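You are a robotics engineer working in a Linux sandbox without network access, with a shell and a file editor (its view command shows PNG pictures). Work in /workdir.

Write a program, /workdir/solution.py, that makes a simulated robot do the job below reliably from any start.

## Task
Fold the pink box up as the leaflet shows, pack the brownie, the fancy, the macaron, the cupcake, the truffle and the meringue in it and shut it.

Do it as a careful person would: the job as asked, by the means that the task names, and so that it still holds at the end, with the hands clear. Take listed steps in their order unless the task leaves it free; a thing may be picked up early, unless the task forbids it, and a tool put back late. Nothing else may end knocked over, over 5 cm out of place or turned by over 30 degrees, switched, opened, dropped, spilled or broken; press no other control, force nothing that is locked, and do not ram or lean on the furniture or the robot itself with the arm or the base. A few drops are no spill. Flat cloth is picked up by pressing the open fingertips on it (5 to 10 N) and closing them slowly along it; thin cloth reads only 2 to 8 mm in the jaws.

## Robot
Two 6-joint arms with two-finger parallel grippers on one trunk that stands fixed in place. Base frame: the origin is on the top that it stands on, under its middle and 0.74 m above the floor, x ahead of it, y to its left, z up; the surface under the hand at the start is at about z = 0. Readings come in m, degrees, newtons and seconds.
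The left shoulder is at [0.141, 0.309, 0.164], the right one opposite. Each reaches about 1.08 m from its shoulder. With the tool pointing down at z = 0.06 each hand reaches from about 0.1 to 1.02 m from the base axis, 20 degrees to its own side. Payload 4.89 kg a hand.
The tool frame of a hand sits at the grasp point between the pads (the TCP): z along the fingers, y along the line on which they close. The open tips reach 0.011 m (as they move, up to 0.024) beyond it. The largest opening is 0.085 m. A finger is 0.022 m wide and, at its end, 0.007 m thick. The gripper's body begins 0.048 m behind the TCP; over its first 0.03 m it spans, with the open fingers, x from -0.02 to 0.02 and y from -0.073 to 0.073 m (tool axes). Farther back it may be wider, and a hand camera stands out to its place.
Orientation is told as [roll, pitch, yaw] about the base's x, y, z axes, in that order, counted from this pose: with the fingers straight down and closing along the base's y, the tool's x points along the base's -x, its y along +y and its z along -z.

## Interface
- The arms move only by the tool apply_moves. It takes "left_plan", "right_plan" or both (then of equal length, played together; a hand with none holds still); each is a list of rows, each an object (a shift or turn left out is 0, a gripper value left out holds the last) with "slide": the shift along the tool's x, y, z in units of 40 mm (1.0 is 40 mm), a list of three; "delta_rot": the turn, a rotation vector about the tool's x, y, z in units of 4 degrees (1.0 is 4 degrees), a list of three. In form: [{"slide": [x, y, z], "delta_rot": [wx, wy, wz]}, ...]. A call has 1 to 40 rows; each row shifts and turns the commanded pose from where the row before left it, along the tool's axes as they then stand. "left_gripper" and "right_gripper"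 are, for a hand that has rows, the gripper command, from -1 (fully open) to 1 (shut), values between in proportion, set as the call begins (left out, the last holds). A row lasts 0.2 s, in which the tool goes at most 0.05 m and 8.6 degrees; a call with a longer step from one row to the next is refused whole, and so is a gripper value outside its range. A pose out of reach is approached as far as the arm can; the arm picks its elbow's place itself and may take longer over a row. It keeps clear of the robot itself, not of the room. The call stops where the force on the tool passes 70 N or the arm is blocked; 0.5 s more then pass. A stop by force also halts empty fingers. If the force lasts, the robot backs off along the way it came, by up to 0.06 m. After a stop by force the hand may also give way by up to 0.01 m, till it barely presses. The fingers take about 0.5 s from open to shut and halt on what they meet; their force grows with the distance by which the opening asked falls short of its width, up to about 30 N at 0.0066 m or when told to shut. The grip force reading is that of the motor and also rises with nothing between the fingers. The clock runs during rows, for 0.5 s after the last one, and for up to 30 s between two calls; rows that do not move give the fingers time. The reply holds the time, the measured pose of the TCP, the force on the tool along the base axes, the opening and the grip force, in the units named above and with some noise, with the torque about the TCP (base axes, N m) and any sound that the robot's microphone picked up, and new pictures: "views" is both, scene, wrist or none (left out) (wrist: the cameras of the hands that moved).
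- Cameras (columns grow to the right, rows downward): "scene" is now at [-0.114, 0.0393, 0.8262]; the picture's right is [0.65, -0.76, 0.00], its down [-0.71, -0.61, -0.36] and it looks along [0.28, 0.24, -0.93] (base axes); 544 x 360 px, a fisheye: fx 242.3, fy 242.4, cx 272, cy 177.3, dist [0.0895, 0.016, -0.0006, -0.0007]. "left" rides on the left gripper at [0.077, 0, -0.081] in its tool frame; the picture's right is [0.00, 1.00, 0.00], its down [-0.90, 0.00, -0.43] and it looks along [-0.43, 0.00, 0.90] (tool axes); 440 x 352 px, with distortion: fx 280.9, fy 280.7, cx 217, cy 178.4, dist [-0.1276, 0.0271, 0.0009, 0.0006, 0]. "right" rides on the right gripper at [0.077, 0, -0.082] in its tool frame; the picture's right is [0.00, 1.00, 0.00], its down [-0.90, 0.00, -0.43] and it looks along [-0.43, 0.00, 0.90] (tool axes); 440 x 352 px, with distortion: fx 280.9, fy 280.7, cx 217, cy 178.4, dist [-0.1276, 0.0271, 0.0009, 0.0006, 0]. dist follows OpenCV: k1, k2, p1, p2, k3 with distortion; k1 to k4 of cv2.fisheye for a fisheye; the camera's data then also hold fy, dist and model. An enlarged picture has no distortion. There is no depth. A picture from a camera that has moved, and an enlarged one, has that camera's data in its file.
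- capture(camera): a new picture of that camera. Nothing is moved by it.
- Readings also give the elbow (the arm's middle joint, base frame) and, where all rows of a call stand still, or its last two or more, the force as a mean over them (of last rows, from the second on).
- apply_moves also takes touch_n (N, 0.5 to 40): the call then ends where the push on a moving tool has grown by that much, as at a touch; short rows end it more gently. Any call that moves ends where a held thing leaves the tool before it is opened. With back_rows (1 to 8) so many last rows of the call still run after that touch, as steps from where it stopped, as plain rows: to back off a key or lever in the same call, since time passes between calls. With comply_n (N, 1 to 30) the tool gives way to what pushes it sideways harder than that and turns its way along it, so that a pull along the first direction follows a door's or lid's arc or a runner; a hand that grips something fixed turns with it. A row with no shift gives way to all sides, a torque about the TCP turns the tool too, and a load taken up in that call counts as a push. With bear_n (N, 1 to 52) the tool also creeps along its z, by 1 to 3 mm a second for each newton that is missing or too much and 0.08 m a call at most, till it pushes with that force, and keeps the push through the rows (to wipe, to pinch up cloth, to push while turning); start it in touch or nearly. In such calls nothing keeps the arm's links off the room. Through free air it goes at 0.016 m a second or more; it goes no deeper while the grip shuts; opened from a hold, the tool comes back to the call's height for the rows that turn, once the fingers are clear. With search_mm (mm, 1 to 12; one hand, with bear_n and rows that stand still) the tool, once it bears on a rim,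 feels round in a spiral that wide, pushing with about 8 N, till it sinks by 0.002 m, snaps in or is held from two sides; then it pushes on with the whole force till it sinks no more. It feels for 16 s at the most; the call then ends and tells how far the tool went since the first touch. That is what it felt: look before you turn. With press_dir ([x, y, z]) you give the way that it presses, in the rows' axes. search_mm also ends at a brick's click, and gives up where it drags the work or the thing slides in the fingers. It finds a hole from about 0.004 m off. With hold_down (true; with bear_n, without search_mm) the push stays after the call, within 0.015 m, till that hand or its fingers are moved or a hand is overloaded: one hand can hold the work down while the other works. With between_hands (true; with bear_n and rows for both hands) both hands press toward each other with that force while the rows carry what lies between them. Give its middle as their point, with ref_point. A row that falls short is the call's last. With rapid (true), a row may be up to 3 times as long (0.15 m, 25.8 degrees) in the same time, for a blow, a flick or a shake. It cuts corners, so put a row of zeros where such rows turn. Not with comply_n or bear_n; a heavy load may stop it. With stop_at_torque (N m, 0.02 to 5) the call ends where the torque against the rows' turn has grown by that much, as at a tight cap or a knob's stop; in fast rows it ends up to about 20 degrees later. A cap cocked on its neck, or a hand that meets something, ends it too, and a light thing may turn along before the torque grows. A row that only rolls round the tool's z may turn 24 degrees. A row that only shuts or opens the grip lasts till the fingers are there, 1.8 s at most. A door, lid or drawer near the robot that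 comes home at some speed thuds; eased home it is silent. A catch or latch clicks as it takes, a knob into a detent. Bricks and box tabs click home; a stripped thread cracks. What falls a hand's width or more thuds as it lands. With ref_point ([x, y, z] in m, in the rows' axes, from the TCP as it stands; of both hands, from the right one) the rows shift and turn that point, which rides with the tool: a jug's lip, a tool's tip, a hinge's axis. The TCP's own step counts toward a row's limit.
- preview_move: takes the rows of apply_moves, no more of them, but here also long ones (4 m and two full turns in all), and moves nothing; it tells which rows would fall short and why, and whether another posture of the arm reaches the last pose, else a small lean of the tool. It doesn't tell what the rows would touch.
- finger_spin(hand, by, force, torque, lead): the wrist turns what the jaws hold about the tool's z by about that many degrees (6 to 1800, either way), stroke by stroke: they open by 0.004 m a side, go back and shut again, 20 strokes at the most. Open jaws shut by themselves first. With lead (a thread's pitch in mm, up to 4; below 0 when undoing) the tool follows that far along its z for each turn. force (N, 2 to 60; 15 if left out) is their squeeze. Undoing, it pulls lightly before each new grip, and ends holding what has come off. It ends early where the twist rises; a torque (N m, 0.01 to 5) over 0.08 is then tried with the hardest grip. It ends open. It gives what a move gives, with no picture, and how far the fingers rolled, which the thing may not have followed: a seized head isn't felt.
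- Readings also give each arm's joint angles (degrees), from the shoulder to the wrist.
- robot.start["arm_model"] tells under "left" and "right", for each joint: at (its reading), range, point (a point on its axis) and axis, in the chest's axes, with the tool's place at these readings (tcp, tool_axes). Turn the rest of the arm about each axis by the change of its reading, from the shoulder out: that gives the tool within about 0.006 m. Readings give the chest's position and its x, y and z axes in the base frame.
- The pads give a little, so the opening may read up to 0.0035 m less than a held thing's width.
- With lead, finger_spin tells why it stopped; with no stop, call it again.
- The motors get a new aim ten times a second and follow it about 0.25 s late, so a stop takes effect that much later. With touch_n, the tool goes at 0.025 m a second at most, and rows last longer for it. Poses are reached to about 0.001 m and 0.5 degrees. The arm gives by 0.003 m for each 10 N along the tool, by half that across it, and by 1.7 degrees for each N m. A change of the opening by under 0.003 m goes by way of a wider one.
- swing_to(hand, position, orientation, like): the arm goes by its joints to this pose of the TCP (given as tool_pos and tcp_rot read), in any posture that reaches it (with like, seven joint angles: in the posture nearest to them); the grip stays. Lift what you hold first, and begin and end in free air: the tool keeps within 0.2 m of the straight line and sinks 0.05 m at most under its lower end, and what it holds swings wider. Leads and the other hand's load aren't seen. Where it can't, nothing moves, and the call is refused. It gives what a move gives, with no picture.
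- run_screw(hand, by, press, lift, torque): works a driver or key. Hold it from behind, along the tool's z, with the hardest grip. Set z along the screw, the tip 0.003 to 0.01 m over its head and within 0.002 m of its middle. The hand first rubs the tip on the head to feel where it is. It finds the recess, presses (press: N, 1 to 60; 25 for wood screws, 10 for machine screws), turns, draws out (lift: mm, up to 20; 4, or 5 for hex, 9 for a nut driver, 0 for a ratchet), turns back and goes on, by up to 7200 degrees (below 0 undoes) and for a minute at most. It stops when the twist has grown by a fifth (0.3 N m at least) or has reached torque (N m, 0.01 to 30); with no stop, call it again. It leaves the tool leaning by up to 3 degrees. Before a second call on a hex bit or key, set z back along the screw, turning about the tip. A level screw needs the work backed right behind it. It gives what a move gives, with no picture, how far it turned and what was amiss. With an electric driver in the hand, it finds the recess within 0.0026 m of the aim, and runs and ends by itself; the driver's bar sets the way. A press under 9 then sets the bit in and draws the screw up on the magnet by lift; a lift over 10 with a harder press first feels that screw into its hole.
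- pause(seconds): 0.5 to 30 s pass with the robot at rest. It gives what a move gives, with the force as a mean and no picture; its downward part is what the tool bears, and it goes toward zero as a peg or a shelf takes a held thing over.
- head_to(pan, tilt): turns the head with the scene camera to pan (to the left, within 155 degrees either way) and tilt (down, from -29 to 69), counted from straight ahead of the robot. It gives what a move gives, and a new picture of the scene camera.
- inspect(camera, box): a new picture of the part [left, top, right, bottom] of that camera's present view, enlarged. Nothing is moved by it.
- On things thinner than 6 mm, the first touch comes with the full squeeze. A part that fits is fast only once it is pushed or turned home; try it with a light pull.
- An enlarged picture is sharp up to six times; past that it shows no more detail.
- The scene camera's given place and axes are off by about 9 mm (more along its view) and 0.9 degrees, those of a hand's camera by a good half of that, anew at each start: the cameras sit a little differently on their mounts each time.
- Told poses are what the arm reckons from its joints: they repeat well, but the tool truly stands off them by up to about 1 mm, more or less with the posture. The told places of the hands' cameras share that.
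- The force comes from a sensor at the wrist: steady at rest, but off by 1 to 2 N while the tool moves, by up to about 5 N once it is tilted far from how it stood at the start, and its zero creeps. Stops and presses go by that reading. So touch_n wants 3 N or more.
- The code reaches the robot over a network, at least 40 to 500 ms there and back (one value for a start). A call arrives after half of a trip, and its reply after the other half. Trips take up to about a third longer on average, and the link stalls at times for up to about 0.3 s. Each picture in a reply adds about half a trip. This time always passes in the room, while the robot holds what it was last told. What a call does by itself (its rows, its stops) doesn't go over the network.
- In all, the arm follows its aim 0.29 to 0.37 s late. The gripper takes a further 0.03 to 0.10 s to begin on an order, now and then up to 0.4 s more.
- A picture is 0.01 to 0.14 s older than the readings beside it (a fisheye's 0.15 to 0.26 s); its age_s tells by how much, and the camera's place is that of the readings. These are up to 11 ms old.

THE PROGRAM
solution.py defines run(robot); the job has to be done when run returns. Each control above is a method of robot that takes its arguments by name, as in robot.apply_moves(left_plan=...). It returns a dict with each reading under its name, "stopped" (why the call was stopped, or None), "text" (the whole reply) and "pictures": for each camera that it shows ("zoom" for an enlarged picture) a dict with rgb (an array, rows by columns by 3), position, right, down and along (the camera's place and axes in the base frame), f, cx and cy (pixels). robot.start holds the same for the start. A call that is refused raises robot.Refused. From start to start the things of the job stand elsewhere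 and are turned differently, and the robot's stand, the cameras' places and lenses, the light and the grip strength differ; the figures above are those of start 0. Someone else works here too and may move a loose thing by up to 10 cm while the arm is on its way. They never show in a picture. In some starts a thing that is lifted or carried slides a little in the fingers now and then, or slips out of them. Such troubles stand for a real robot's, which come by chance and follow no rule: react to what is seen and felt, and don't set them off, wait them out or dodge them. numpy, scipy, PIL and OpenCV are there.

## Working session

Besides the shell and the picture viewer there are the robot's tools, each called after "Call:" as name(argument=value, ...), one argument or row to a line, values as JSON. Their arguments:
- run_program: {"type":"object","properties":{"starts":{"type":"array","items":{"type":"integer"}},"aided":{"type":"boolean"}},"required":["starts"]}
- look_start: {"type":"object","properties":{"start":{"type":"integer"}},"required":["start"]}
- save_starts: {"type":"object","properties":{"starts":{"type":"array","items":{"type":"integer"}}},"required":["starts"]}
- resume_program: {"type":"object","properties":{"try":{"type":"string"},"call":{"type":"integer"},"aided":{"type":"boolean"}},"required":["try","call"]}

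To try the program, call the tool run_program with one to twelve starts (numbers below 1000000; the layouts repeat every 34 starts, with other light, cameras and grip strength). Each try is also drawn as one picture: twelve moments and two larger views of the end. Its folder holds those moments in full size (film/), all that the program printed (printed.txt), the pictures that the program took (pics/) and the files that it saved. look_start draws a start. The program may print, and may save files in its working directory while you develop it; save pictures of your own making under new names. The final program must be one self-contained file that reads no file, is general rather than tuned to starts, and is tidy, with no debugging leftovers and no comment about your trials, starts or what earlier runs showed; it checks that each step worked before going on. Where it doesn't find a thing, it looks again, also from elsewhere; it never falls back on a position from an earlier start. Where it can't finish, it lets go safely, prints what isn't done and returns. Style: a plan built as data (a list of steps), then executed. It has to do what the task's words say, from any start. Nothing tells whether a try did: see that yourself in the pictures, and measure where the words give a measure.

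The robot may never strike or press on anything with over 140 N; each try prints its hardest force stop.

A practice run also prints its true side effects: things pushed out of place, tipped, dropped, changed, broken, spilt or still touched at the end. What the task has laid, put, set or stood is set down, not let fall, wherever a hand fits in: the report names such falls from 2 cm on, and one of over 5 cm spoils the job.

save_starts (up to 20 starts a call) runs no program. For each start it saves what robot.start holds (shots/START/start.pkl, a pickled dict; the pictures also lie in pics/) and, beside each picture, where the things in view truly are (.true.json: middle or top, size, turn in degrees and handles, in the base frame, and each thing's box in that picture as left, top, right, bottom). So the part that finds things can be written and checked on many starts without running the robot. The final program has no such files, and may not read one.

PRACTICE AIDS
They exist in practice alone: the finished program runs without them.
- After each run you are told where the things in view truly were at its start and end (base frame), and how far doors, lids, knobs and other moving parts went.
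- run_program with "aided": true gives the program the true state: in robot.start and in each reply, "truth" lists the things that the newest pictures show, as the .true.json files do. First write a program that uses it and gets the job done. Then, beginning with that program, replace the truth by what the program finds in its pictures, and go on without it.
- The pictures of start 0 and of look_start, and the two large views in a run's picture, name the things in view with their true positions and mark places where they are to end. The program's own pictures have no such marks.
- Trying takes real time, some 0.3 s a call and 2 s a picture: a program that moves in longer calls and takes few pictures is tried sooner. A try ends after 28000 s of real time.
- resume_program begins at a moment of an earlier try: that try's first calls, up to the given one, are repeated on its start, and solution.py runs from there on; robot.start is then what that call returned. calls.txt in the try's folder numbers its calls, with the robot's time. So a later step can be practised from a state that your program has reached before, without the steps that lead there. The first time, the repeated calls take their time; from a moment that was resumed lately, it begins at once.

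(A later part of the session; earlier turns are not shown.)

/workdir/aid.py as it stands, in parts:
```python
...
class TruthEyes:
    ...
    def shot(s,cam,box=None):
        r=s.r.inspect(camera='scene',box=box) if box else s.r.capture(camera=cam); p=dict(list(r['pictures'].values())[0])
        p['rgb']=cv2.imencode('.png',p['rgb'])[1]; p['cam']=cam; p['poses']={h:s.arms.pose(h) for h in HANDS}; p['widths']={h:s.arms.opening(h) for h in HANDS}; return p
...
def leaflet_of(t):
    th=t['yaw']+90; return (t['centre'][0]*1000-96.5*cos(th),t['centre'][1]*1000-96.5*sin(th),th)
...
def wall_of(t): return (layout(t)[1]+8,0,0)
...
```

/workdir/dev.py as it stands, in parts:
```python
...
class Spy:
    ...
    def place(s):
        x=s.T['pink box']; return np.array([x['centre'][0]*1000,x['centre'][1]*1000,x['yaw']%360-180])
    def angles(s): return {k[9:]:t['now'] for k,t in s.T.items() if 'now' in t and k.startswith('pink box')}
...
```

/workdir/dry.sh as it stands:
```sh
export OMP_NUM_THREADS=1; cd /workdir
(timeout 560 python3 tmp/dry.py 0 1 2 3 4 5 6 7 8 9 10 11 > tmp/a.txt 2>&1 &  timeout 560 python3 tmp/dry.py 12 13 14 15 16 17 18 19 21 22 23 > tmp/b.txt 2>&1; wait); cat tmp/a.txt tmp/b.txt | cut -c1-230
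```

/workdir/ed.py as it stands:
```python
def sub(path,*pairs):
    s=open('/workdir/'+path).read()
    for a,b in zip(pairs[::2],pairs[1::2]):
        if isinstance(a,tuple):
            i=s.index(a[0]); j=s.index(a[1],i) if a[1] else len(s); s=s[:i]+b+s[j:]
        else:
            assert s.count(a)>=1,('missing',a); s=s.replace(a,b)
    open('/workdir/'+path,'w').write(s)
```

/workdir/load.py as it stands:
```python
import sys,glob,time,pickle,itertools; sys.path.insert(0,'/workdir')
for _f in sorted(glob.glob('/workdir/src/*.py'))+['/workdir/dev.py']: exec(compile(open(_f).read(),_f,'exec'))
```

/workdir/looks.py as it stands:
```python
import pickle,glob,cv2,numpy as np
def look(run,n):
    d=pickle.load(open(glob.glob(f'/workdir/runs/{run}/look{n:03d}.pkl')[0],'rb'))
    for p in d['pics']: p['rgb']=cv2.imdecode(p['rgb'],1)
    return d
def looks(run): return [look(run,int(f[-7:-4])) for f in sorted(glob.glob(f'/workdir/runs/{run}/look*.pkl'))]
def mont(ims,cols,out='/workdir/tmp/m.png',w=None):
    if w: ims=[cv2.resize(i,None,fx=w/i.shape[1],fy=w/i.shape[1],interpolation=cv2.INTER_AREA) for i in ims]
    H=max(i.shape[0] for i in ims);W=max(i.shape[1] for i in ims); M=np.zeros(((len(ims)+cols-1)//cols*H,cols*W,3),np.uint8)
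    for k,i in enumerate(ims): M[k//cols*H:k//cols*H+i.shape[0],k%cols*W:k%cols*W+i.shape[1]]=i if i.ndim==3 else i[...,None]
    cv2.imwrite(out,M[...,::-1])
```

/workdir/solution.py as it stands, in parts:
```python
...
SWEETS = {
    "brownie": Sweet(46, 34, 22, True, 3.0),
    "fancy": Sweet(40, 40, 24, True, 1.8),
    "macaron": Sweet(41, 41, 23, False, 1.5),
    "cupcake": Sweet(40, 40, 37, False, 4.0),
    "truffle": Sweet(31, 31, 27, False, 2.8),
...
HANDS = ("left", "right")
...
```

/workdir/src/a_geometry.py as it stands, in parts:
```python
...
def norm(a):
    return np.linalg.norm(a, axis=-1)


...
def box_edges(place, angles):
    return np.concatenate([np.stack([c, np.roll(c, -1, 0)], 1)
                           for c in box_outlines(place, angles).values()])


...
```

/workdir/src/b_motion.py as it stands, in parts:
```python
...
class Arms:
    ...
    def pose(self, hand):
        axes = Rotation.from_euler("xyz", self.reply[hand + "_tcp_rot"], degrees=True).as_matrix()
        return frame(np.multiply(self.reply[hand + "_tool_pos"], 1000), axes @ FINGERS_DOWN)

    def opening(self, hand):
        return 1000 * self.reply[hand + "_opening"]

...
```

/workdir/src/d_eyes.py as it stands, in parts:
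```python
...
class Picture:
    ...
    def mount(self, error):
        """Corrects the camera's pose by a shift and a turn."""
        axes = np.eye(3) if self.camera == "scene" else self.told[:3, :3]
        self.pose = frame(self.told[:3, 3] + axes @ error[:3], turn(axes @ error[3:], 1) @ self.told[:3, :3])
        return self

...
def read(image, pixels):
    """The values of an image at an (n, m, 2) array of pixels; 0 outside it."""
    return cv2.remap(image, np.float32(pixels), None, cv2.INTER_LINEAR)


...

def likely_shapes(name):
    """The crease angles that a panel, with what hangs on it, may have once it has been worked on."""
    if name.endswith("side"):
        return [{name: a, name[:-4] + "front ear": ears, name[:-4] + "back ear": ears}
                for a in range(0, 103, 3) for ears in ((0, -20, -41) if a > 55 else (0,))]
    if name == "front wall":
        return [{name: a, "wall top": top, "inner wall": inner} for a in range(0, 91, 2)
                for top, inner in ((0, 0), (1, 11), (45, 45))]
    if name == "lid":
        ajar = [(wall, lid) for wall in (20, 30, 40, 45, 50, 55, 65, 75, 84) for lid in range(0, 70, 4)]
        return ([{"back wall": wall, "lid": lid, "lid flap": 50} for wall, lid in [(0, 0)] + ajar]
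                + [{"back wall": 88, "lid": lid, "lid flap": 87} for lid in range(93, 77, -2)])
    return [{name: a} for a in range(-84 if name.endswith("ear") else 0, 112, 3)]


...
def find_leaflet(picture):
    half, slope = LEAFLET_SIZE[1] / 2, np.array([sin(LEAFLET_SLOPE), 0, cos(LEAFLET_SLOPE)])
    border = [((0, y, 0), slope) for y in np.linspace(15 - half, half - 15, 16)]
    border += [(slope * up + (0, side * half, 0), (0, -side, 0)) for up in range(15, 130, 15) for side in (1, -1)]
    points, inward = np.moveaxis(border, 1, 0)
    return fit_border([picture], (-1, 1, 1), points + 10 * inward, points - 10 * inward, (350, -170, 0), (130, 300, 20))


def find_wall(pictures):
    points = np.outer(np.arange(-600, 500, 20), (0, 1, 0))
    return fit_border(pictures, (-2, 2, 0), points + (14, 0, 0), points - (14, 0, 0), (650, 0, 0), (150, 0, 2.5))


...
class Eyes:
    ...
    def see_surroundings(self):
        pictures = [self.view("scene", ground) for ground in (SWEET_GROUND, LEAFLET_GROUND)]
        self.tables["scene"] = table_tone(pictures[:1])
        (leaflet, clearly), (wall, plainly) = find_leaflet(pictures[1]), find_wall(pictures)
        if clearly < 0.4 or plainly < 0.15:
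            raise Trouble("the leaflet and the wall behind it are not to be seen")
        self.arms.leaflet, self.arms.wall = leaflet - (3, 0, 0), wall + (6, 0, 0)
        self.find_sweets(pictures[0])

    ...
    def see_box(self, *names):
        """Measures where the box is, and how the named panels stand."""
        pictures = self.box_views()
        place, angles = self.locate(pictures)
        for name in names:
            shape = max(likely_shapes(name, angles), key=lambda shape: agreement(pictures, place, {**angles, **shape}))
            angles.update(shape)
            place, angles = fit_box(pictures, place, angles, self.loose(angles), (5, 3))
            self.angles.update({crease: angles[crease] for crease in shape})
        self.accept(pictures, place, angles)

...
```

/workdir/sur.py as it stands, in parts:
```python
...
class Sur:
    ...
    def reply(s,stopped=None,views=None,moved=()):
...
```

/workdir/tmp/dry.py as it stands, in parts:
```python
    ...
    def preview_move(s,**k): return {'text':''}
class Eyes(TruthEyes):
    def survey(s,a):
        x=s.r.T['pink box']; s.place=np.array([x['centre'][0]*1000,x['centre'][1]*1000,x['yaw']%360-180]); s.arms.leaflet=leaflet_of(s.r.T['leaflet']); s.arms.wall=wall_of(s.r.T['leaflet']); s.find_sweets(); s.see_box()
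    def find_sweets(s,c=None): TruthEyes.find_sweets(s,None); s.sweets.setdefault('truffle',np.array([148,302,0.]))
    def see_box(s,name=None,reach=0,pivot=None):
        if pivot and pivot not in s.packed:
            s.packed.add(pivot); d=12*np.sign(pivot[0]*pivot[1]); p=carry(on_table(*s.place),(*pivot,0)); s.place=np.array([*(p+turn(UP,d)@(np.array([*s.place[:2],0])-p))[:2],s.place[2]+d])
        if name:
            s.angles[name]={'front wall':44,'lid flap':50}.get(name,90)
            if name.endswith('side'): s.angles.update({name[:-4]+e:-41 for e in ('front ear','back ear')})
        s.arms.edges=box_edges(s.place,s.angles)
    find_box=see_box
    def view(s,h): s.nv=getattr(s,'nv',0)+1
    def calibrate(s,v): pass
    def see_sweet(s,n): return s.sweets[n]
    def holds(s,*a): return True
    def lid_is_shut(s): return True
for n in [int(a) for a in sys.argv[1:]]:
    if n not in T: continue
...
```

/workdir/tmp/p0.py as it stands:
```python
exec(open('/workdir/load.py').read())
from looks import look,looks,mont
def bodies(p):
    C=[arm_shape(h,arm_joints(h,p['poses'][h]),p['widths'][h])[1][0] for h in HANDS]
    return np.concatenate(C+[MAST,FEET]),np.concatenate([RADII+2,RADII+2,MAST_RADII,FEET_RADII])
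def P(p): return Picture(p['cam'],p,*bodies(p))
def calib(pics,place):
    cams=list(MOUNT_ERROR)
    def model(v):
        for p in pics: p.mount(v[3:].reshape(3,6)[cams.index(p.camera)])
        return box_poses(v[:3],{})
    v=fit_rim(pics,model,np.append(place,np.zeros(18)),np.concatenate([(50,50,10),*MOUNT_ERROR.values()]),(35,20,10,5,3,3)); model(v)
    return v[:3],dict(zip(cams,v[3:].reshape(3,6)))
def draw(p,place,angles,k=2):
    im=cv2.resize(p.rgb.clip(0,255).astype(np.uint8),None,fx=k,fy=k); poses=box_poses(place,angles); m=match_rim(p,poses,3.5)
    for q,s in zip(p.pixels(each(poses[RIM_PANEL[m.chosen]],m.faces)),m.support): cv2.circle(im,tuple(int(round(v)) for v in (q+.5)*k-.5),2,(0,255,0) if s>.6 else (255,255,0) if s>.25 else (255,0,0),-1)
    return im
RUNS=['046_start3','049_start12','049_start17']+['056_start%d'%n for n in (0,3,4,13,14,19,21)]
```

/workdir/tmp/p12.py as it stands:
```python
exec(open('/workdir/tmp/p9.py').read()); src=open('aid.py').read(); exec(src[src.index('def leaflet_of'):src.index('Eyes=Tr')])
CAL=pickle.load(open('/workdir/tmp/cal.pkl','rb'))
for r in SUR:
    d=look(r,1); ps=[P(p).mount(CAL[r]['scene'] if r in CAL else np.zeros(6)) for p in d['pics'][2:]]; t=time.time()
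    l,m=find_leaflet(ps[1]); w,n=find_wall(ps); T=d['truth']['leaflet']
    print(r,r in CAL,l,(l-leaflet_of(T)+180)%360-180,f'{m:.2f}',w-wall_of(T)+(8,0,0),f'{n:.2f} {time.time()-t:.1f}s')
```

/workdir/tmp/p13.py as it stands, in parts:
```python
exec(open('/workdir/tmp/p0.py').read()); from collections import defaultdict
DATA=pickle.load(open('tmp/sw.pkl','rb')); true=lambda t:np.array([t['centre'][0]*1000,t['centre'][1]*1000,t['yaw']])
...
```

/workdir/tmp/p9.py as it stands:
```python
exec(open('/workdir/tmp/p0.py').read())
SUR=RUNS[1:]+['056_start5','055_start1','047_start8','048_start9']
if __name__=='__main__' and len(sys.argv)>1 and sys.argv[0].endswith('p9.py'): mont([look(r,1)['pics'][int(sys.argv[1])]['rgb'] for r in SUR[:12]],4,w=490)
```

View /workdir/tmp/m.png

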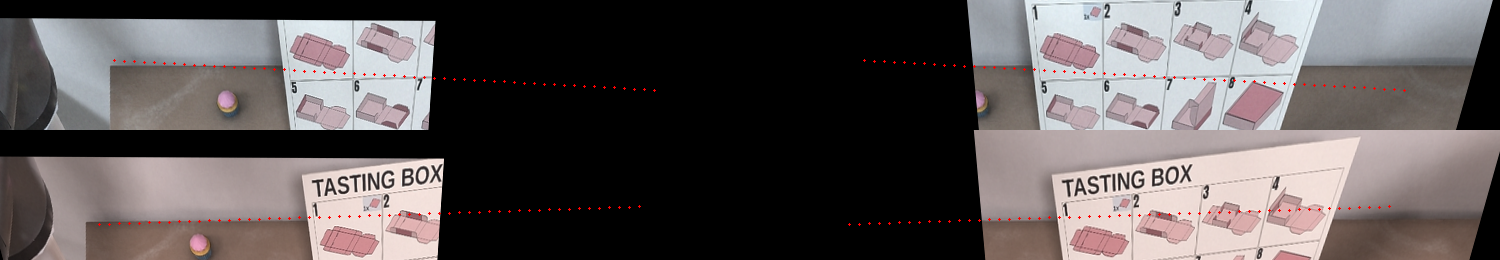

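```bash
cd /workdir && export OMP_NUM_THREADS=1 && python3 - <<'E'
from ed import sub
sub('src/d_eyes.py','''def find_wall(pictures):
    points = np.outer(np.arange(-600, 500, 20), (0, 1, 0))
''','''def find_wall(pictures, leaflet):
    """The table's far edge, from where it shows to either side of the leaflet."""
    points = np.array([(0, y, 0) for y in range(-760, 480, 20) if abs(y - 1.25 * leaflet[1]) > 310])
''','''        (leaflet, clearly), (wall, plainly) = find_leaflet(pictures[1]), find_wall(pictures)
''','''        leaflet, clearly = find_leaflet(pictures[1])
        wall, plainly = find_wall(pictures, leaflet)
''','likely_shapes(name, angles)','likely_shapes(name)')
sub('tmp/dry.py',('class Eyes(','for n in [int'),'''class Eyes(TruthEyes):
    worked=set()
    def survey(s,pan):
        x=s.r.T['pink box']; s.place=np.array([x['centre'][0]*1000,x['centre'][1]*1000,x['yaw']%360-180]); s.arms.leaflet=leaflet_of(s.r.T['leaflet']); s.arms.wall=wall_of(s.r.T['leaflet']); s.find_sweets(); s.see_box()
    def find_sweets(s,c=None): TruthEyes.find_sweets(s,None); s.sweets.setdefault('truffle',np.array([148,302,0.]))
    def see_box(s,name=None):
        if name in s.worked:
            s.angles[name]={'front wall':44,'lid flap':50}.get(name,90)
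            if name.endswith('side'): s.angles.update({name[:-4]+e:-41 for e in ('front ear','back ear')})
        s.arms.edges=box_edges(s.place,s.angles)
    find_box=see_box
    see_surroundings=find_sweets
    def view(s,h,g=None): s.nv=getattr(s,'nv',0)+1; return namedtuple('V','camera')(h)
    def calibrate(s,v): s.worked=set()
    def see_sweet(s,n): return s.sweets[n]
    def holds(s,*a): return True
''')
E
python3 tmp/p12.py | cut -d']' -f3- | cut -c6- | tr '\n' ';'; echo
cat > log.py <<'E'

# ---- dev: real eyes, with their errors printed and their pictures saved
import pickle,time
ab=lambda k:''.join(w[0] for w in k.split())
_Picture,_Eyes,SHOTS=Picture,Eyes,[]
class Picture(_Picture):
    def __init__(s,cam,shot,*a):
        super().__init__(cam,shot,*a); A=JOB[0].arms
        SHOTS.append({**shot,'rgb':cv2.imencode('.png',shot['rgb'])[1],'cam':cam,'poses':{h:A.pose(h) for h in HANDS},'widths':{h:A.opening(h) for h in HANDS}})
class Eyes(_Eyes):
    n=0
    def record(s,tag,**k):
        R=s.robot; s.n+=1; pickle.dump(dict(tag=tag,pics=SHOTS[:],truth=dict(R.T),place=R.place() if R.T else s.place,angles=R.angles(),est=(s.place,s.angles,s.sweets),mounts=s.mounts,tables=s.tables,fixed=s.fixed,worked=s.worked,furn=(s.arms.leaflet,s.arms.wall),t=s.arms.reply['time_s'],**k),open(f'look{s.n:03d}.pkl','wb')); SHOTS.clear()
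    def err(s,n):
        t=s.robot.T.get(n)
        if n not in s.sweets or not t: return np.full(3,np.nan) if t or n not in s.sweets else np.zeros(3)
        e=s.sweets[n]-(t['centre'][0]*1000,t['centre'][1]*1000,t['yaw']); per={'brownie':180,'fancy':90}.get(n); e[2]=(e[2]+per/2)%per-per/2 if per else 0; return e
    def berr(s): return s.place-s.robot.place() if s.robot.T else np.zeros(3)
    def see_surroundings(s):
        try: super().see_surroundings()
        finally: s.record('survey'); print(f' #{s.n} around',s.berr(),' '.join(f'{norm(s.err(n)[:2]):.0f}' for n in SWEETS))
    def see_box(s,*names):
        g=s.place,dict(s.angles)
        try: super().see_box(*names)
        finally:
            s.record('box',name=names,guess=g); e=s.berr(); A=s.robot.angles()
            if set(names)&s.worked or norm(e*(1,1,2))>3.5 or s.quality[0]<.6: print(f' #{s.n} {s.arms.reply["time_s"]:.0f}s',e if A else s.place,f'q{s.quality[0]:.2f}',*[f"{ab(n)}{s.angles[n]:.0f}"+(f"/{A.get(n,0):.0f}" if A else '') for n in names])
    def see_sweet(s,n):
        g=s.sweets[n]; r=super().see_sweet(n); s.record('sweet',name=n,guess=g)
        if not norm(s.err(n)*(1,1,.5))<3.6 or s.quality[0]<.65: print(f' #{s.n} {n} z{s.arms.aim["left"][2,3]:.0f}',s.err(n),f'q{s.quality[0]:.2f}')
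        return r
    def holds(s,n,in_hand):
        r=super().holds(n,in_hand); s.record('held',name=n,in_hand=in_hand); t=s.robot.T.get(n); z=t['foot_top_z'][0]*1000 if t else 99
        if not r or z<6 or s.quality[0]<.6 or s.quality[1]>2: print(f' #{s.n} holds {n} {r} q{s.quality[0]:.2f} slip{s.quality[1]} z{z:.0f} o{s.arms.opening("left"):.1f} g{s.arms.reply["left_grasp_force"]}')
        return r
_run,_co,JOB=run,carry_out,[None]
def carry_out(job,step):
    JOB[0]=job; job.robot.quiet=not step.goal.startswith(LOUD); return _co(job,step)
def run(robot): _run(Spy(robot,True))
LOUD=('none',)
E
./mk.sh dev.py log.py; bash dry.sh
```

```text
built
0 611 17s v8 ls[31,43,24,52] lid[38,42,12,72]
1 573 13s v8 lid[65,42,12,106]
2 573 12s v8 lid[88,42,12,110]
3 591 12s v8 lid[91,42,12,124]
4 591 11s v8 folding[16,91,352,33] ASIDE lid[79,42,12,131]
5 572 10s v8 lid[91,42,12,171]
6 577 10s v8 lid[76,42,12,119]
7 576 9s v8 lid[70,42,12,108]
8 579 10s v8 lid[70,42,12,103]
9 585 11s v8 lid[46,42,12,87]
10 568 10s v8 lid[62,42,12,111]
11 581 11s v8 lid[91,42,12,145]
12 579 13s v8 lid[38,42,12,69]
13 592 12s v8 ASIDE lid[91,42,12,160]
14 608 16s v8 lid[91,42,12,167]
15 578 11s v8 lid[91,42,12,161]
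16 574 13s v8 lid[91,42,12,161]
17 594 13s v8 lid[55,42,12,98]
18 574 12s v8 lid[76,42,12,117]
19 575 10s v8 lid[59,42,12,98]
21 600 9s v8 ASIDE lid[78,42,12,114]
22 569 7s v8 lid[87,42,12,138]
23 593 9s v8 ASIDE lid[91,42,12,139]Traceback (most recent call last):
  File "/workdir/tmp/p12.py", line 5, in <module>
    l,m=find_leaflet(ps[1]); w,n=find_wall(ps); T=d['truth']['leaflet']
                                 ~~~~~~~~~^^^^
TypeError: find_wall() missing 1 required positional argument: 'leaflet'
```

```bash
cd /workdir && export OMP_NUM_THREADS=1 && sed -i 's/find_wall(ps)/find_wall(ps,l)/' tmp/p12.py && python3 tmp/p12.py | cut -d']' -f3- | cut -c6- | tr '\n' ';'
```

```text
 [ -6.5 -22.5   0.3] 1.13 0.2s; [  9.6 -24.   -0.3] 1.18 0.2s; [  4.9 -19.5   0.3] 0.98 0.2s; [ 17.1 -19.5   0.3] 1.11 0.2s; [ 2.1 -4.5  0.3] 0.91 0.2s; [17.4 -6.   0. ] 0.91 0.2s; [-13.5 -10.5  -0.6] 0.79 0.2s; [  0.8 -18.    0. ] 1.16 0.2s; [ 0.8 -7.5  0. ] 1.24 0.2s; [  2.9 -10.5  -0.9] 1.25 0.1s; [  1.2 -27.    0.3] 1.11 0.1s; [ 0.8 -9.  -0.6] 1.19 0.1s; [ -7.6 -10.5  -0.6] 1.07 0.2s;
```

Call:
run_program(
  starts=[3,5,13,19],
  aided=true,
)

```text
start 3: the program ran to its end; ended at 469 s after 362 calls; force stops 0; side effects: none; picture: runs/057_start3/film.png
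truly, at the start (base frame, m): pink box middle [0.152, -0.25, 0.001], turned 178.0 degrees; brownie middle [0.348, 0.095, 0.011], turned -62.0 degrees; pink box inside top [0.152, -0.251, 0.002], turned 178.0 degrees; fancy middle [0.019, 0.157, 0.012], turned -146.0 degrees; macaron middle [0.381, 0.004, 0.012], turned 34.0 degrees; cupcake middle [0.42, 0.401, 0.018], turned -161.0 degrees; meringue middle [0.462, 0.159, 0.016], turned -152.0 degrees; leaflet middle [0.443, -0.281, 0.133], turned -104.0 degrees; plug middle [0.25, 0.34, 0.014], turned -168.0 degrees; pink box left front ear middle [0.283, -0.149, 0.001], turned to -0.0 degrees (shut 90.0, open 0.0); pink box left side middle [0.279, -0.255, 0.001], turned to 0.0 degrees (shut 90.0, open 0.0)
truly, at the end (base frame, m): pink box middle [0.053, -0.186, 0.001], turned 116.0 degrees; brownie middle [0.348, 0.095, 0.011], turned -62.0 degrees; pink box inside top [0.052, -0.186, 0.002], turned 116.0 degrees; fancy middle [0.019, 0.157, 0.012], turned -146.0 degrees; cupcake middle [0.42, 0.401, 0.018], turned -161.0 degrees; truffle middle [0.148, 0.302, 0.013], turned -97.0 degrees; pink box right back ear middle [-0.048, -0.153, 0.027], turned to 91.7 degrees (shut 90.0, open 0.0); pink box inner wall middle [0.199, -0.115, 0.001], turned to 0.3 degrees (shut 90.0, open 0.0); pink box wall top middle [0.173, -0.127, 0.001], turned to -0.2 degrees (shut 90.0, open 0.0); pink box front wall middle [0.148, -0.14, 0.001], turned to -0.1 degrees (shut 90.0, open 0.0); pink box right front ear middle [0.09, -0.088, 0.027], turned to 91.1 degrees (shut 90.0, open 0.0); pink box right lid wing middle [-0.189, -0.172, 0.001], turned to 0.1 degrees (shut 90.0, open 0.0); pink box left front ear middle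 [0.153, -0.218, 0.028], turned to 91.7 degrees (shut 90.0, open 0.0); pink box back wall middle [-0.042, -0.232, 0.001], turned to 0.1 degrees (shut 90.0, open 0.0); pink box right side middle [0.009, -0.095, 0.027], turned to 90.1 degrees (shut 90.0, open 0.0); pink box lid middle [-0.134, -0.277, 0.001], turned to -0.1 degrees (shut 90.0, open 0.0)
truly, parts that move: pink box left front ear turns from 90 (shut) to 0 (open) degrees: -0 at the start, -73.9 to 158.1 on the way, 91.7 at the end; pink box left side turns from 90 (shut) to 0 (open) degrees: 0 at the start, 0 to 162 on the way, 88.1 at the end; pink box right side turns from 90 (shut) to 0 (open) degrees: 0 at the start, 0 to 163.6 on the way, 90.1 at the end; pink box right front ear turns from 90 (shut) to 0 (open) degrees: -0 at the start, -78.3 to 157.8 on the way, 91.1 at the end; pink box right back ear turns from 90 (shut) to 0 (open) degrees: 0 at the start, -80.3 to 157.9 on the way, 91.7 at the end; pink box front wall turns from 90 (shut) to 0 (open) degrees: -0 at the start, -2.3 to 0.7 on the way, -0.1 at the end; pink box wall top turns from 90 (shut) to 0 (open) degrees: -0 at the start, -0.6 to 0.7 on the way, -0.2 at the end; pink box inner wall turns from 90 (shut) to 0 (open) degrees: -0 at the start, -0 to 1.4 on the way, 0.3 at the end
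 #1 around [-8.5 -2.5  0.8] 14 15 15 23 20 18
 #2 around [ 0.2  0.9 -0.2] 3 2 3 4 3 3
 #8 126s [0.3 0.6 0.2] q0.92 ls93/93
 #14 176s [0.9 0.3 0.6] q0.92 rs93/94
 #22 232s [ 0.6  1.4 -0.2] q0.85 rfe0/91
Could not fold the right front ear: the right front ear stands at 0 degrees.
 #23 around [ 0.6  1.4 -0.2] 3 2 3 4 3 3
 #24 244s [0.2 0.5 0.1] q0.91 ls90/90 lfe-39/-39 lbe-41/-40 rs87/88 rfe92/91 rbe-44/-43
 #28 281s [ 0.5  1.1 -0.1] q0.83 lbe92/92
 #36 333s [ 1.8 -0.1  0.2] q0.83 lfe93/92
 #40 369s [-0.5 -0.2  0.2] q0.86 rbe48/92
Could not fold the right back ear: the right back ear stands at 48 degrees.
 #41 around [-0.5 -0.2  0.2] 3 2 3 4 3 3
 #42 380s [-0.1 -0.3  0.3] q0.91 ls88/88 lfe92/92 lbe93/92 rs80/90 rfe0/91 rbe0/92
 #43 380s [-0.2 -0.3  0.3] q0.91 rbe0/92
Could not fold the right back ear: the right back ear is not between the fingers.
 #46 around [-0.4 -0.4  0.3] 3 2 3 4 3 3
 #47 412s [ 0.1 -0.6  0.3] q0.90 ls88/88 lfe92/92 lbe93/92 rs80/90 rfe0/91 rbe0/92
 #48 412s [ 0.  -0.5  0.3] q0.92 rbe0/92
Could not fold the right back ear: the right back ear is not between the fingers.
 #51 around [-1.3 -0.7  0.2] 3 2 3 4 3 3
 #52 443s [-0.  -0.2  0.3] q0.91 ls88/88 lfe92/92 lbe93/92 rs80/90 rfe0/91 rbe0/92
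 #53 443s [-0.  -0.3  0.3] q0.91 rbe0/92
Could not fold the right back ear: the right back ear is not between the fingers.
Not done: fold the right back ear; raise and lock the front wall; fold the left lid wing; fold the right lid wing; fold the lid flap; pack the brownie; pack the fancy; pack the macaron; pack the cupcake; pack the truffle; pack the meringue; shut the lid; take the hands away

start 5: the program ran to its end; ended at 950 s after 679 calls; force stops 1, the hardest at 70 N; side effects: none; picture: runs/057_start5/film.png
truly, at the start (base frame, m): pink box middle [0.153, -0.22, 0.001], turned -163.0 degrees; brownie middle [0.277, 0.119, 0.011], turned -112.0 degrees; pink box inside top [0.153, -0.221, 0.002], turned -163.0 degrees; fancy middle [0.079, 0.086, 0.012], turned 49.0 degrees; macaron middle [0.002, 0.201, 0.012], turned -130.0 degrees; cupcake middle [0.314, -0.002, 0.018], turned 120.0 degrees; truffle middle [0.55, 0.304, 0.013], turned 152.0 degrees; meringue middle [0.418, 0.326, 0.016], turned -57.0 degrees; leaflet middle [0.482, -0.302, 0.133], turned -98.0 degrees; plug middle [0.25, 0.34, 0.014], turned -168.0 degrees; pink box left back ear middle [0.305, -0.283, 0.001], turned to 0.0 degrees (shut 90.0, open 0.0); pink box left side middle [0.274, -0.183, 0.001], turned to 0.0 degrees (shut 90.0, open 0.0); pink box left lid wing middle [0.327, -0.387, 0.001], turned to 0.0 degrees (shut 90.0, open 0.0); pink box left front ear middle [0.243, -0.081, 0.001], turned to -0.0 degrees (shut 90.0, open 0.0)
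truly, at the end (base frame, m): plug middle [0.25, 0.34, 0.014], turned -168.0 degrees; pink box back wall middle [0.026, -0.196, 0.027], turned to 87.7 degrees (shut 90.0, open 0.0); pink box right back ear middle [0.03, -0.123, 0.026], turned to 89.5 degrees (shut 90.0, open 0.0); pink box lid middle [0.101, -0.196, 0.052], turned to 92.9 degrees (shut 90.0, open 0.0); pink box left lid wing middle [0.105, -0.292, 0.032], turned to 93.9 degrees (shut 90.0, open 0.0)
truly, parts that move: pink box left back ear turns from 90 (shut) to 0 (open) degrees: 0 at the start, -78.9 to 158.6 on the way, 89.5 at the end; pink box left side turns from 90 (shut) to 0 (open) degrees: 0 at the start, 0 to 163.2 on the way, 90.1 at the end; pink box left lid wing turns from 90 (shut) to 0 (open) degrees: 0 at the start, 0 to 162 on the way, 93.9 at the end; pink box left front ear turns from 90 (shut) to 0 (open) degrees: -0 at the start, -77.2 to 157 on the way, 90 at the end; pink box right front ear turns from 90 (shut) to 0 (open) degrees: -0 at the start, -81.9 to 157.5 on the way, 89.6 at the end; pink box right side turns from 90 (shut) to 0 (open) degrees: 0 at the start, 0 to 164.9 on the way, 91.2 at the end; pink box right back ear turns from 90 (shut) to 0 (open) degrees: 0 at the start, -82 to 157.8 on the way, 89.5 at the end; pink box front wall turns from 90 (shut) to 0 (open) degrees: -0 at the start, -1.3 to 90.5 on the way, 89.5 at the end
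 #1 around [11.5 -4.6 -1.3] 24 20 19 22 35 31
 #2 around [ 0.1  2.4 -0.5] 4 5 4 3 7 7
 #6 123s [ 0.3  2.8 -0.4] q0.89 ls94/94
  !! ['stops so far: 1, the hardest at 70 N', 'stopped in row 17 (right hand): the force on the tool passed its limit']
162 R32 o0.0 g17.5 F[0,-1,3] B[ 99. -187. 7.] t0 ls=90 lfe=-41 lbe=-42
Could not fold the right side: a move was cut short: stopped in row 17 (right hand): the force on the tool passed its limit at 70 N (the readings are from after the stop); the commanded pose is now the measured one.
 #12 around [-1.7  3.7 -0.5] 4 5 4 3 7 7
 #13 175s [ 1.2  2.5 -0.8] q0.96 ls90/90 lfe-42/-41 lbe-48/-42 rs0/0
 #15 211s [ 1.3  1.8 -0.8] q0.89 rs95/95
 #23 274s [-0.1  3.3 -0.1] q0.82 rfe96/92
 #27 313s [-0.1  2.4 -1. ] q0.76 lbe92/92
 #31 337s [ 2.4  3.5 -0.5] q0.85
 #32 337s [ 2.5  3.3 -0.5] q0.86 lfe-43/-41
 #35 372s [ 2.   3.5 -0. ] q0.74 lfe93/91
 #36 372s [ 2.1  3.5 -0. ] q0.74 rbe-44/-45
 #37 384s [ 2.5  3.7 -0.1] q0.68
 #38 392s [ 2.5  3.8 -0.1] q0.74
 #39 413s [ 2.9  3.4 -0.7] q0.78 rbe92/92
 #40 421s [ 2.9  3.4 -0.8] q0.86
 #41 424s [ 2.9  3.3 -0.8] q0.87
 #42 428s [ 2.9  3.3 -0.8] q0.87
 #43 436s [ 1.1  3.2 -0.9] q0.88
 #45 460s [ 0.9  2.4 -0.9] q0.85 fw45/0
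  !! ['stops so far: 1, the hardest at 70 N', 'stopped in row 4 (left hand): the held thing left the tool; the comman']
487 L4 o6.3 g3.1 F[0,-1,1] B[ 105. -182. -36.] t0 iw=96 fw=90 wt=84 rfe=90 lfe=90 rs=91 rbe=91
  !! ['heard: click, click', 'stops so far: 1, the hardest at 70 N']
493 L5 o0.0 g11.0 F[-1,1,8] B[ 107. -182. -36.] t0 wt=88 iw=91
 #48 502s [ 0.8  3.2 -0.6] q0.92
 #49 505s [ 1.1  3.7 -0.6] q0.91
 #51 521s [ 1.8  1.7 -0.5] q0.56
 #52 542s [ 1.9  0.8 -0.5] q0.55 llw91/94
 #57 572s [ 2.2  2.5 -0. ] q0.47
 #58 593s [ 2.5  2.9 -0.5] q0.59 rlw99/95
 #59 603s [ 2.3  2.6 -0.6] q0.90
 #60 606s [ 2.4  2.6 -0.6] q0.88
 #61 610s [ 2.5  2.9 -0.6] q0.89
 #64 642s [ 1.6  1.8 -0.2] q0.75 lf54/51
 #71 brownie z26 [ -3.4   4.6 -89. ] q0.57
 #116 940s [ 0.9  1.3 -0.4] q0.80 l90/93
 #117 949s [ 0.8  2.  -0.5] q0.85 l91/93
The box is folded, packed and shut.

start 13: the program ran to its end; ended at 220 s after 177 calls; force stops 0; side effects: none; picture: runs/057_start13/film.png
truly, at the start (base frame, m): pink box middle [0.126, -0.188, 0.001], turned 175.0 degrees; brownie middle [0.107, 0.155, 0.011], turned 66.0 degrees; pink box inside top [0.126, -0.189, 0.002], turned 175.0 degrees; fancy middle [0.317, 0.209, 0.012], turned 62.0 degrees; macaron middle [0.28, -0.005, 0.012], turned 11.0 degrees; cupcake middle [0.541, 0.238, 0.018], turned -91.0 degrees; truffle middle [0.434, 0.228, 0.013], turned -178.0 degrees; meringue middle [0.221, 0.064, 0.016], turned 4.0 degrees; leaflet middle [0.471, -0.105, 0.133], turned -89.0 degrees; pink box left front ear middle [0.262, -0.094, 0.001], turned to -0.0 degrees (shut 90.0, open 0.0); pink box left side middle [0.252, -0.2, 0.001], turned to 0.0 degrees (shut 90.0, open 0.0); plug middle [0.25, 0.34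, 0.014], turned -168.0 degrees
truly, at the end (base frame, m): pink box middle [0.088, -0.197, 0.001], turned -179.0 degrees; brownie middle [0.107, 0.155, 0.011], turned 66.0 degrees; pink box inside top [0.088, -0.198, 0.002], turned -179.0 degrees; fancy middle [0.317, 0.209, 0.012], turned 62.0 degrees; macaron middle [0.221, 0.18, 0.012], turned 11.0 degrees; cupcake middle [0.541, 0.238, 0.018], turned -91.0 degrees; truffle middle [0.434, 0.228, 0.013], turned -178.0 degrees; meringue middle [0.221, 0.064, 0.016], turned 4.0 degrees; pink box right side middle [-0.039, -0.198, 0.001], turned to 0.1 degrees (shut 90.0, open 0.0); pink box right front ear middle [-0.04, -0.091, 0.001], turned to 0.0 degrees (shut 90.0, open 0.0); pink box front wall middle [0.087, -0.091, 0.001], turned to 0.0 degrees (shut 90.0, open 0.0); pink box wall top middle [0.087, -0.062, 0.001], turned to -0.0 degrees (shut 90.0, open 0.0); pink box right back ear middle [-0.038, -0.303, 0.001], turned to 0.2 degrees (shut 90.0, open 0.0); pink box inner wall middle [0.086, -0.035, 0.001], turned to -0.0 degrees (shut 90.0, open 0.0); pink box back wall middle [0.089, -0.302, 0.001], turned to 0.1 degrees (shut 90.0, open 0.0); pink box left side middle [0.188, -0.196, 0.027], turned to 93.2 degrees (shut 90.0, open 0.0)
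truly, parts that move: pink box left front ear turns from 90 (shut) to 0 (open) degrees: -0 at the start, -76.3 to -0 on the way, -40.5 at the end; pink box left side turns from 90 (shut) to 0 (open) degrees: 0 at the start, 0 to 162.9 on the way, 93.2 at the end; pink box right back ear turns from 90 (shut) to 0 (open) degrees: 0 at the start, 0 to 0.2 on the way, 0.2 at the end; pink box right side turns from 90 (shut) to 0 (open) degrees: 0 at the start, 0 to 0.1 on the way, 0.1 at the end; pink box right lid wing turns from 90 (shut) to 0 (open) degrees: 0 at the start, 0 to 0 on the way, 0 at the end; pink box right front ear turns from 90 (shut) to 0 (open) degrees: -0 at the start, -0 to -0 on the way, 0 at the end; pink box front wall turns from 90 (shut) to 0 (open) degrees: -0 at the start, -0 to -0 on the way, 0 at the end; pink box wall top turns from 90 (shut) to 0 (open) degrees: -0 at the start, -0 to -0 on the way, -0 at the end
 #1 around [-19.  -11.5  -0.2] 18 15 16 14 15 16
 #2 around [-0.5  1.3 -0.5] 1 2 1 3 2 1
 #12 142s [-0.5  1.5 -0.5] q0.92 ls93/93
Could not fold the right side: the wall is not between the fingers.
 #16 around [-0.5  1.7 -0.5] 1 2 1 3 2 1
 #17 164s [-0.6  1.7 -0.5] q0.94 ls93/93 lfe-41/-40 lbe-45/-42
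Could not fold the right side: the wall is not between the fingers.
 #21 around [-0.5  1.6 -0.5] 1 2 1 3 2 1
 #22 184s [-0.7  1.7 -0.5] q0.94 ls93/93 lfe-41/-40 lbe-42/-42
Could not fold the right side: the wall is not between the fingers.
 #26 around [-0.5  1.8 -0.5] 1 2 1 3 2 1
 #27 204s [-0.7  1.7 -0.5] q0.93 ls93/93 lfe-41/-40 lbe-42/-42
Could not fold the right side: the wall is not between the fingers.
Not done: fold the right side; fold the right front ear; fold the left back ear; fold the left front ear; fold the right back ear; raise and lock the front wall; fold the left lid wing; fold the right lid wing; fold the lid flap; pack the brownie; pack the fancy; pack the macaron; pack the cupcake; pack the truffle; pack the meringue; shut the lid; take the hands away

start 19: the program ran to its end; ended at 1048 s after 682 calls; force stops 0; side effects: none; picture: runs/057_start19/film.png
truly, at the start (base frame, m): pink box middle [0.073, -0.235, 0.001], turned -154.0 degrees; brownie middle [0.272, 0.103, 0.011], turned -54.0 degrees; pink box inside top [0.073, -0.236, 0.002], turned -154.0 degrees; fancy middle [0.051, 0.225, 0.012], turned -180.0 degrees; macaron middle [0.099, 0.142, 0.012], turned -76.0 degrees; cupcake middle [0.214, 0.18, 0.018], turned 18.0 degrees; truffle middle [0.497, 0.503, 0.013], turned 118.0 degrees; meringue middle [0.413, 0.346, 0.016], turned 14.0 degrees; leaflet middle [0.426, -0.245, 0.133], turned -84.0 degrees
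truly, at the end (base frame, m): plug middle [0.2, 0.39, 0.014], turned -168.0 degrees; pink box back wall middle [0.028, -0.194, 0.027], turned to 87.7 degrees (shut 90.0, open 0.0); pink box right back ear middle [0.032, -0.121, 0.027], turned to 89.5 degrees (shut 90.0, open 0.0); pink box lid middle [0.103, -0.195, 0.053], turned to 92.2 degrees (shut 90.0, open 0.0); pink box left lid wing middle [0.107, -0.291, 0.033], turned to 93.5 degrees (shut 90.0, open 0.0)
truly, parts that move: pink box right front ear turns from 90 (shut) to 0 (open) degrees: -0 at the start, -77.7 to 157.7 on the way, 89.6 at the end; pink box right side turns from 90 (shut) to 0 (open) degrees: 0 at the start, 0 to 163.3 on the way, 90.3 at the end; pink box wall top turns from 90 (shut) to 0 (open) degrees: -0 at the start, -0.7 to 102 on the way, 90.8 at the end; pink box front wall turns from 90 (shut) to 0 (open) degrees: -0 at the start, -2.3 to 90.5 on the way, 89.5 at the end; pink box inner wall turns from 90 (shut) to 0 (open) degrees: -0 at the start, -0 to 95.5 on the way, 88.4 at the end; pink box right back ear turns from 90 (shut) to 0 (open) degrees: 0 at the start, -79.4 to 158.3 on the way, 89.5 at the end; pink box left front ear turns from 90 (shut) to 0 (open) degrees: -0 at the start, -76.5 to 158.8 on the way, 90 at the end; pink box left side turns from 90 (shut) to 0 (open) degrees: 0 at the start, 0 to 162.9 on the way, 90.1 at the end
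 #1 around [3.4 2.3 0.9] 8 9 6 7 16 14
 #2 around [-0.3 -0.   0.2] 2 3 1 1 4 4
 #8 147s [0.6 0.4 0.2] q0.89 ls94/94
 #14 208s [ 0.2 -0.1 -0.4] q0.92 rs95/94
 #22 277s [-0.6  0.5 -0.2] q0.92 rfe92/92
 #26 321s [ 0.5  0.4 -0.3] q0.88 lbe93/92
 #34 387s [ 1.7 -0.7 -0.3] q0.84 lfe93/93
 #38 431s [ 1.4 -0.9 -0.3] q0.88 rbe91/92
 #44 483s [ 0.1  0.1 -0.2] q0.90 fw43/42
  !! ['stopped in row 3 (left hand): the held thing left the tool; the comman']
509 L4 o6.6 g1.2 F[0,0,-1] B[ 107. -185. -35.] t0 iw=96 fw=90 wt=84 lfe=90 rfe=90 ls=90 rs=90 lbe=91
  !! ['heard: click, click']
516 L5 o0.0 g30.7 F[-1,2,6] B[ 107. -183. -35.] t0 wt=88 iw=91
 #51 569s [ 1.4 -0.9  0.1] q0.81 llw94/94
 #57 625s [ 1.3 -0.  -0. ] q0.90 rlw95/95
 #63 677s [ 1.6 -1.  -0. ] q0.92 lf51/52
 #95 cupcake z102 [13.8 -0.2  0. ] q0.81
 #106 holds meringue False q0.94 slip18 z0 o38.6 g0.1
 #107 holds meringue False q0.95 slip18 z0 o38.6 g0.0
 #108 holds meringue True q0.82 slip4 z15 o38.2 g1.5
 #110 holds meringue True q0.87 slip4 z77 o38.2 g2.1
 #117 1037s [ 1.2 -0.3 -0. ] q0.88 l93/92
 #118 1047s [ 1.1 -0.  -0.1] q0.91 l94/92
The box is folded, packed and shut.
```

```bash
cd /workdir && export OMP_NUM_THREADS=1 && cat > tmp/v.py <<'E'
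"""v.py run n.k[t] ... : overlay of the estimate (or the truth, t) on picture k of look n"""
exec(open('/workdir/tmp/p0.py').read())
r=sys.argv[1]; ims=[]
for a in sys.argv[2:]:
    if '_' in a: r=a; continue
    n,k=(a.rstrip('tn').split('.')+['0'])[:2]
    d=look(r,int(n)); p=P(d['pics'][int(k)]); p.mount(d['mounts'][p.camera]); im=np.uint8(cv2.resize(p.rgb,None,fx=2,fy=2)) if a[-1]=='n' else draw(p,d['est'][0],d['angles'] if a[-1]=='t' else d['est'][1]); cv2.putText(im,a,(10,40),0,1.3,(255,255,255),3); ims.append(im[:870])
mont(ims,3,w=640)
E
python3 tmp/v.py 057_start3 22 22.1t 22.2t 42 42t 40t
```

```text
(no output)
```

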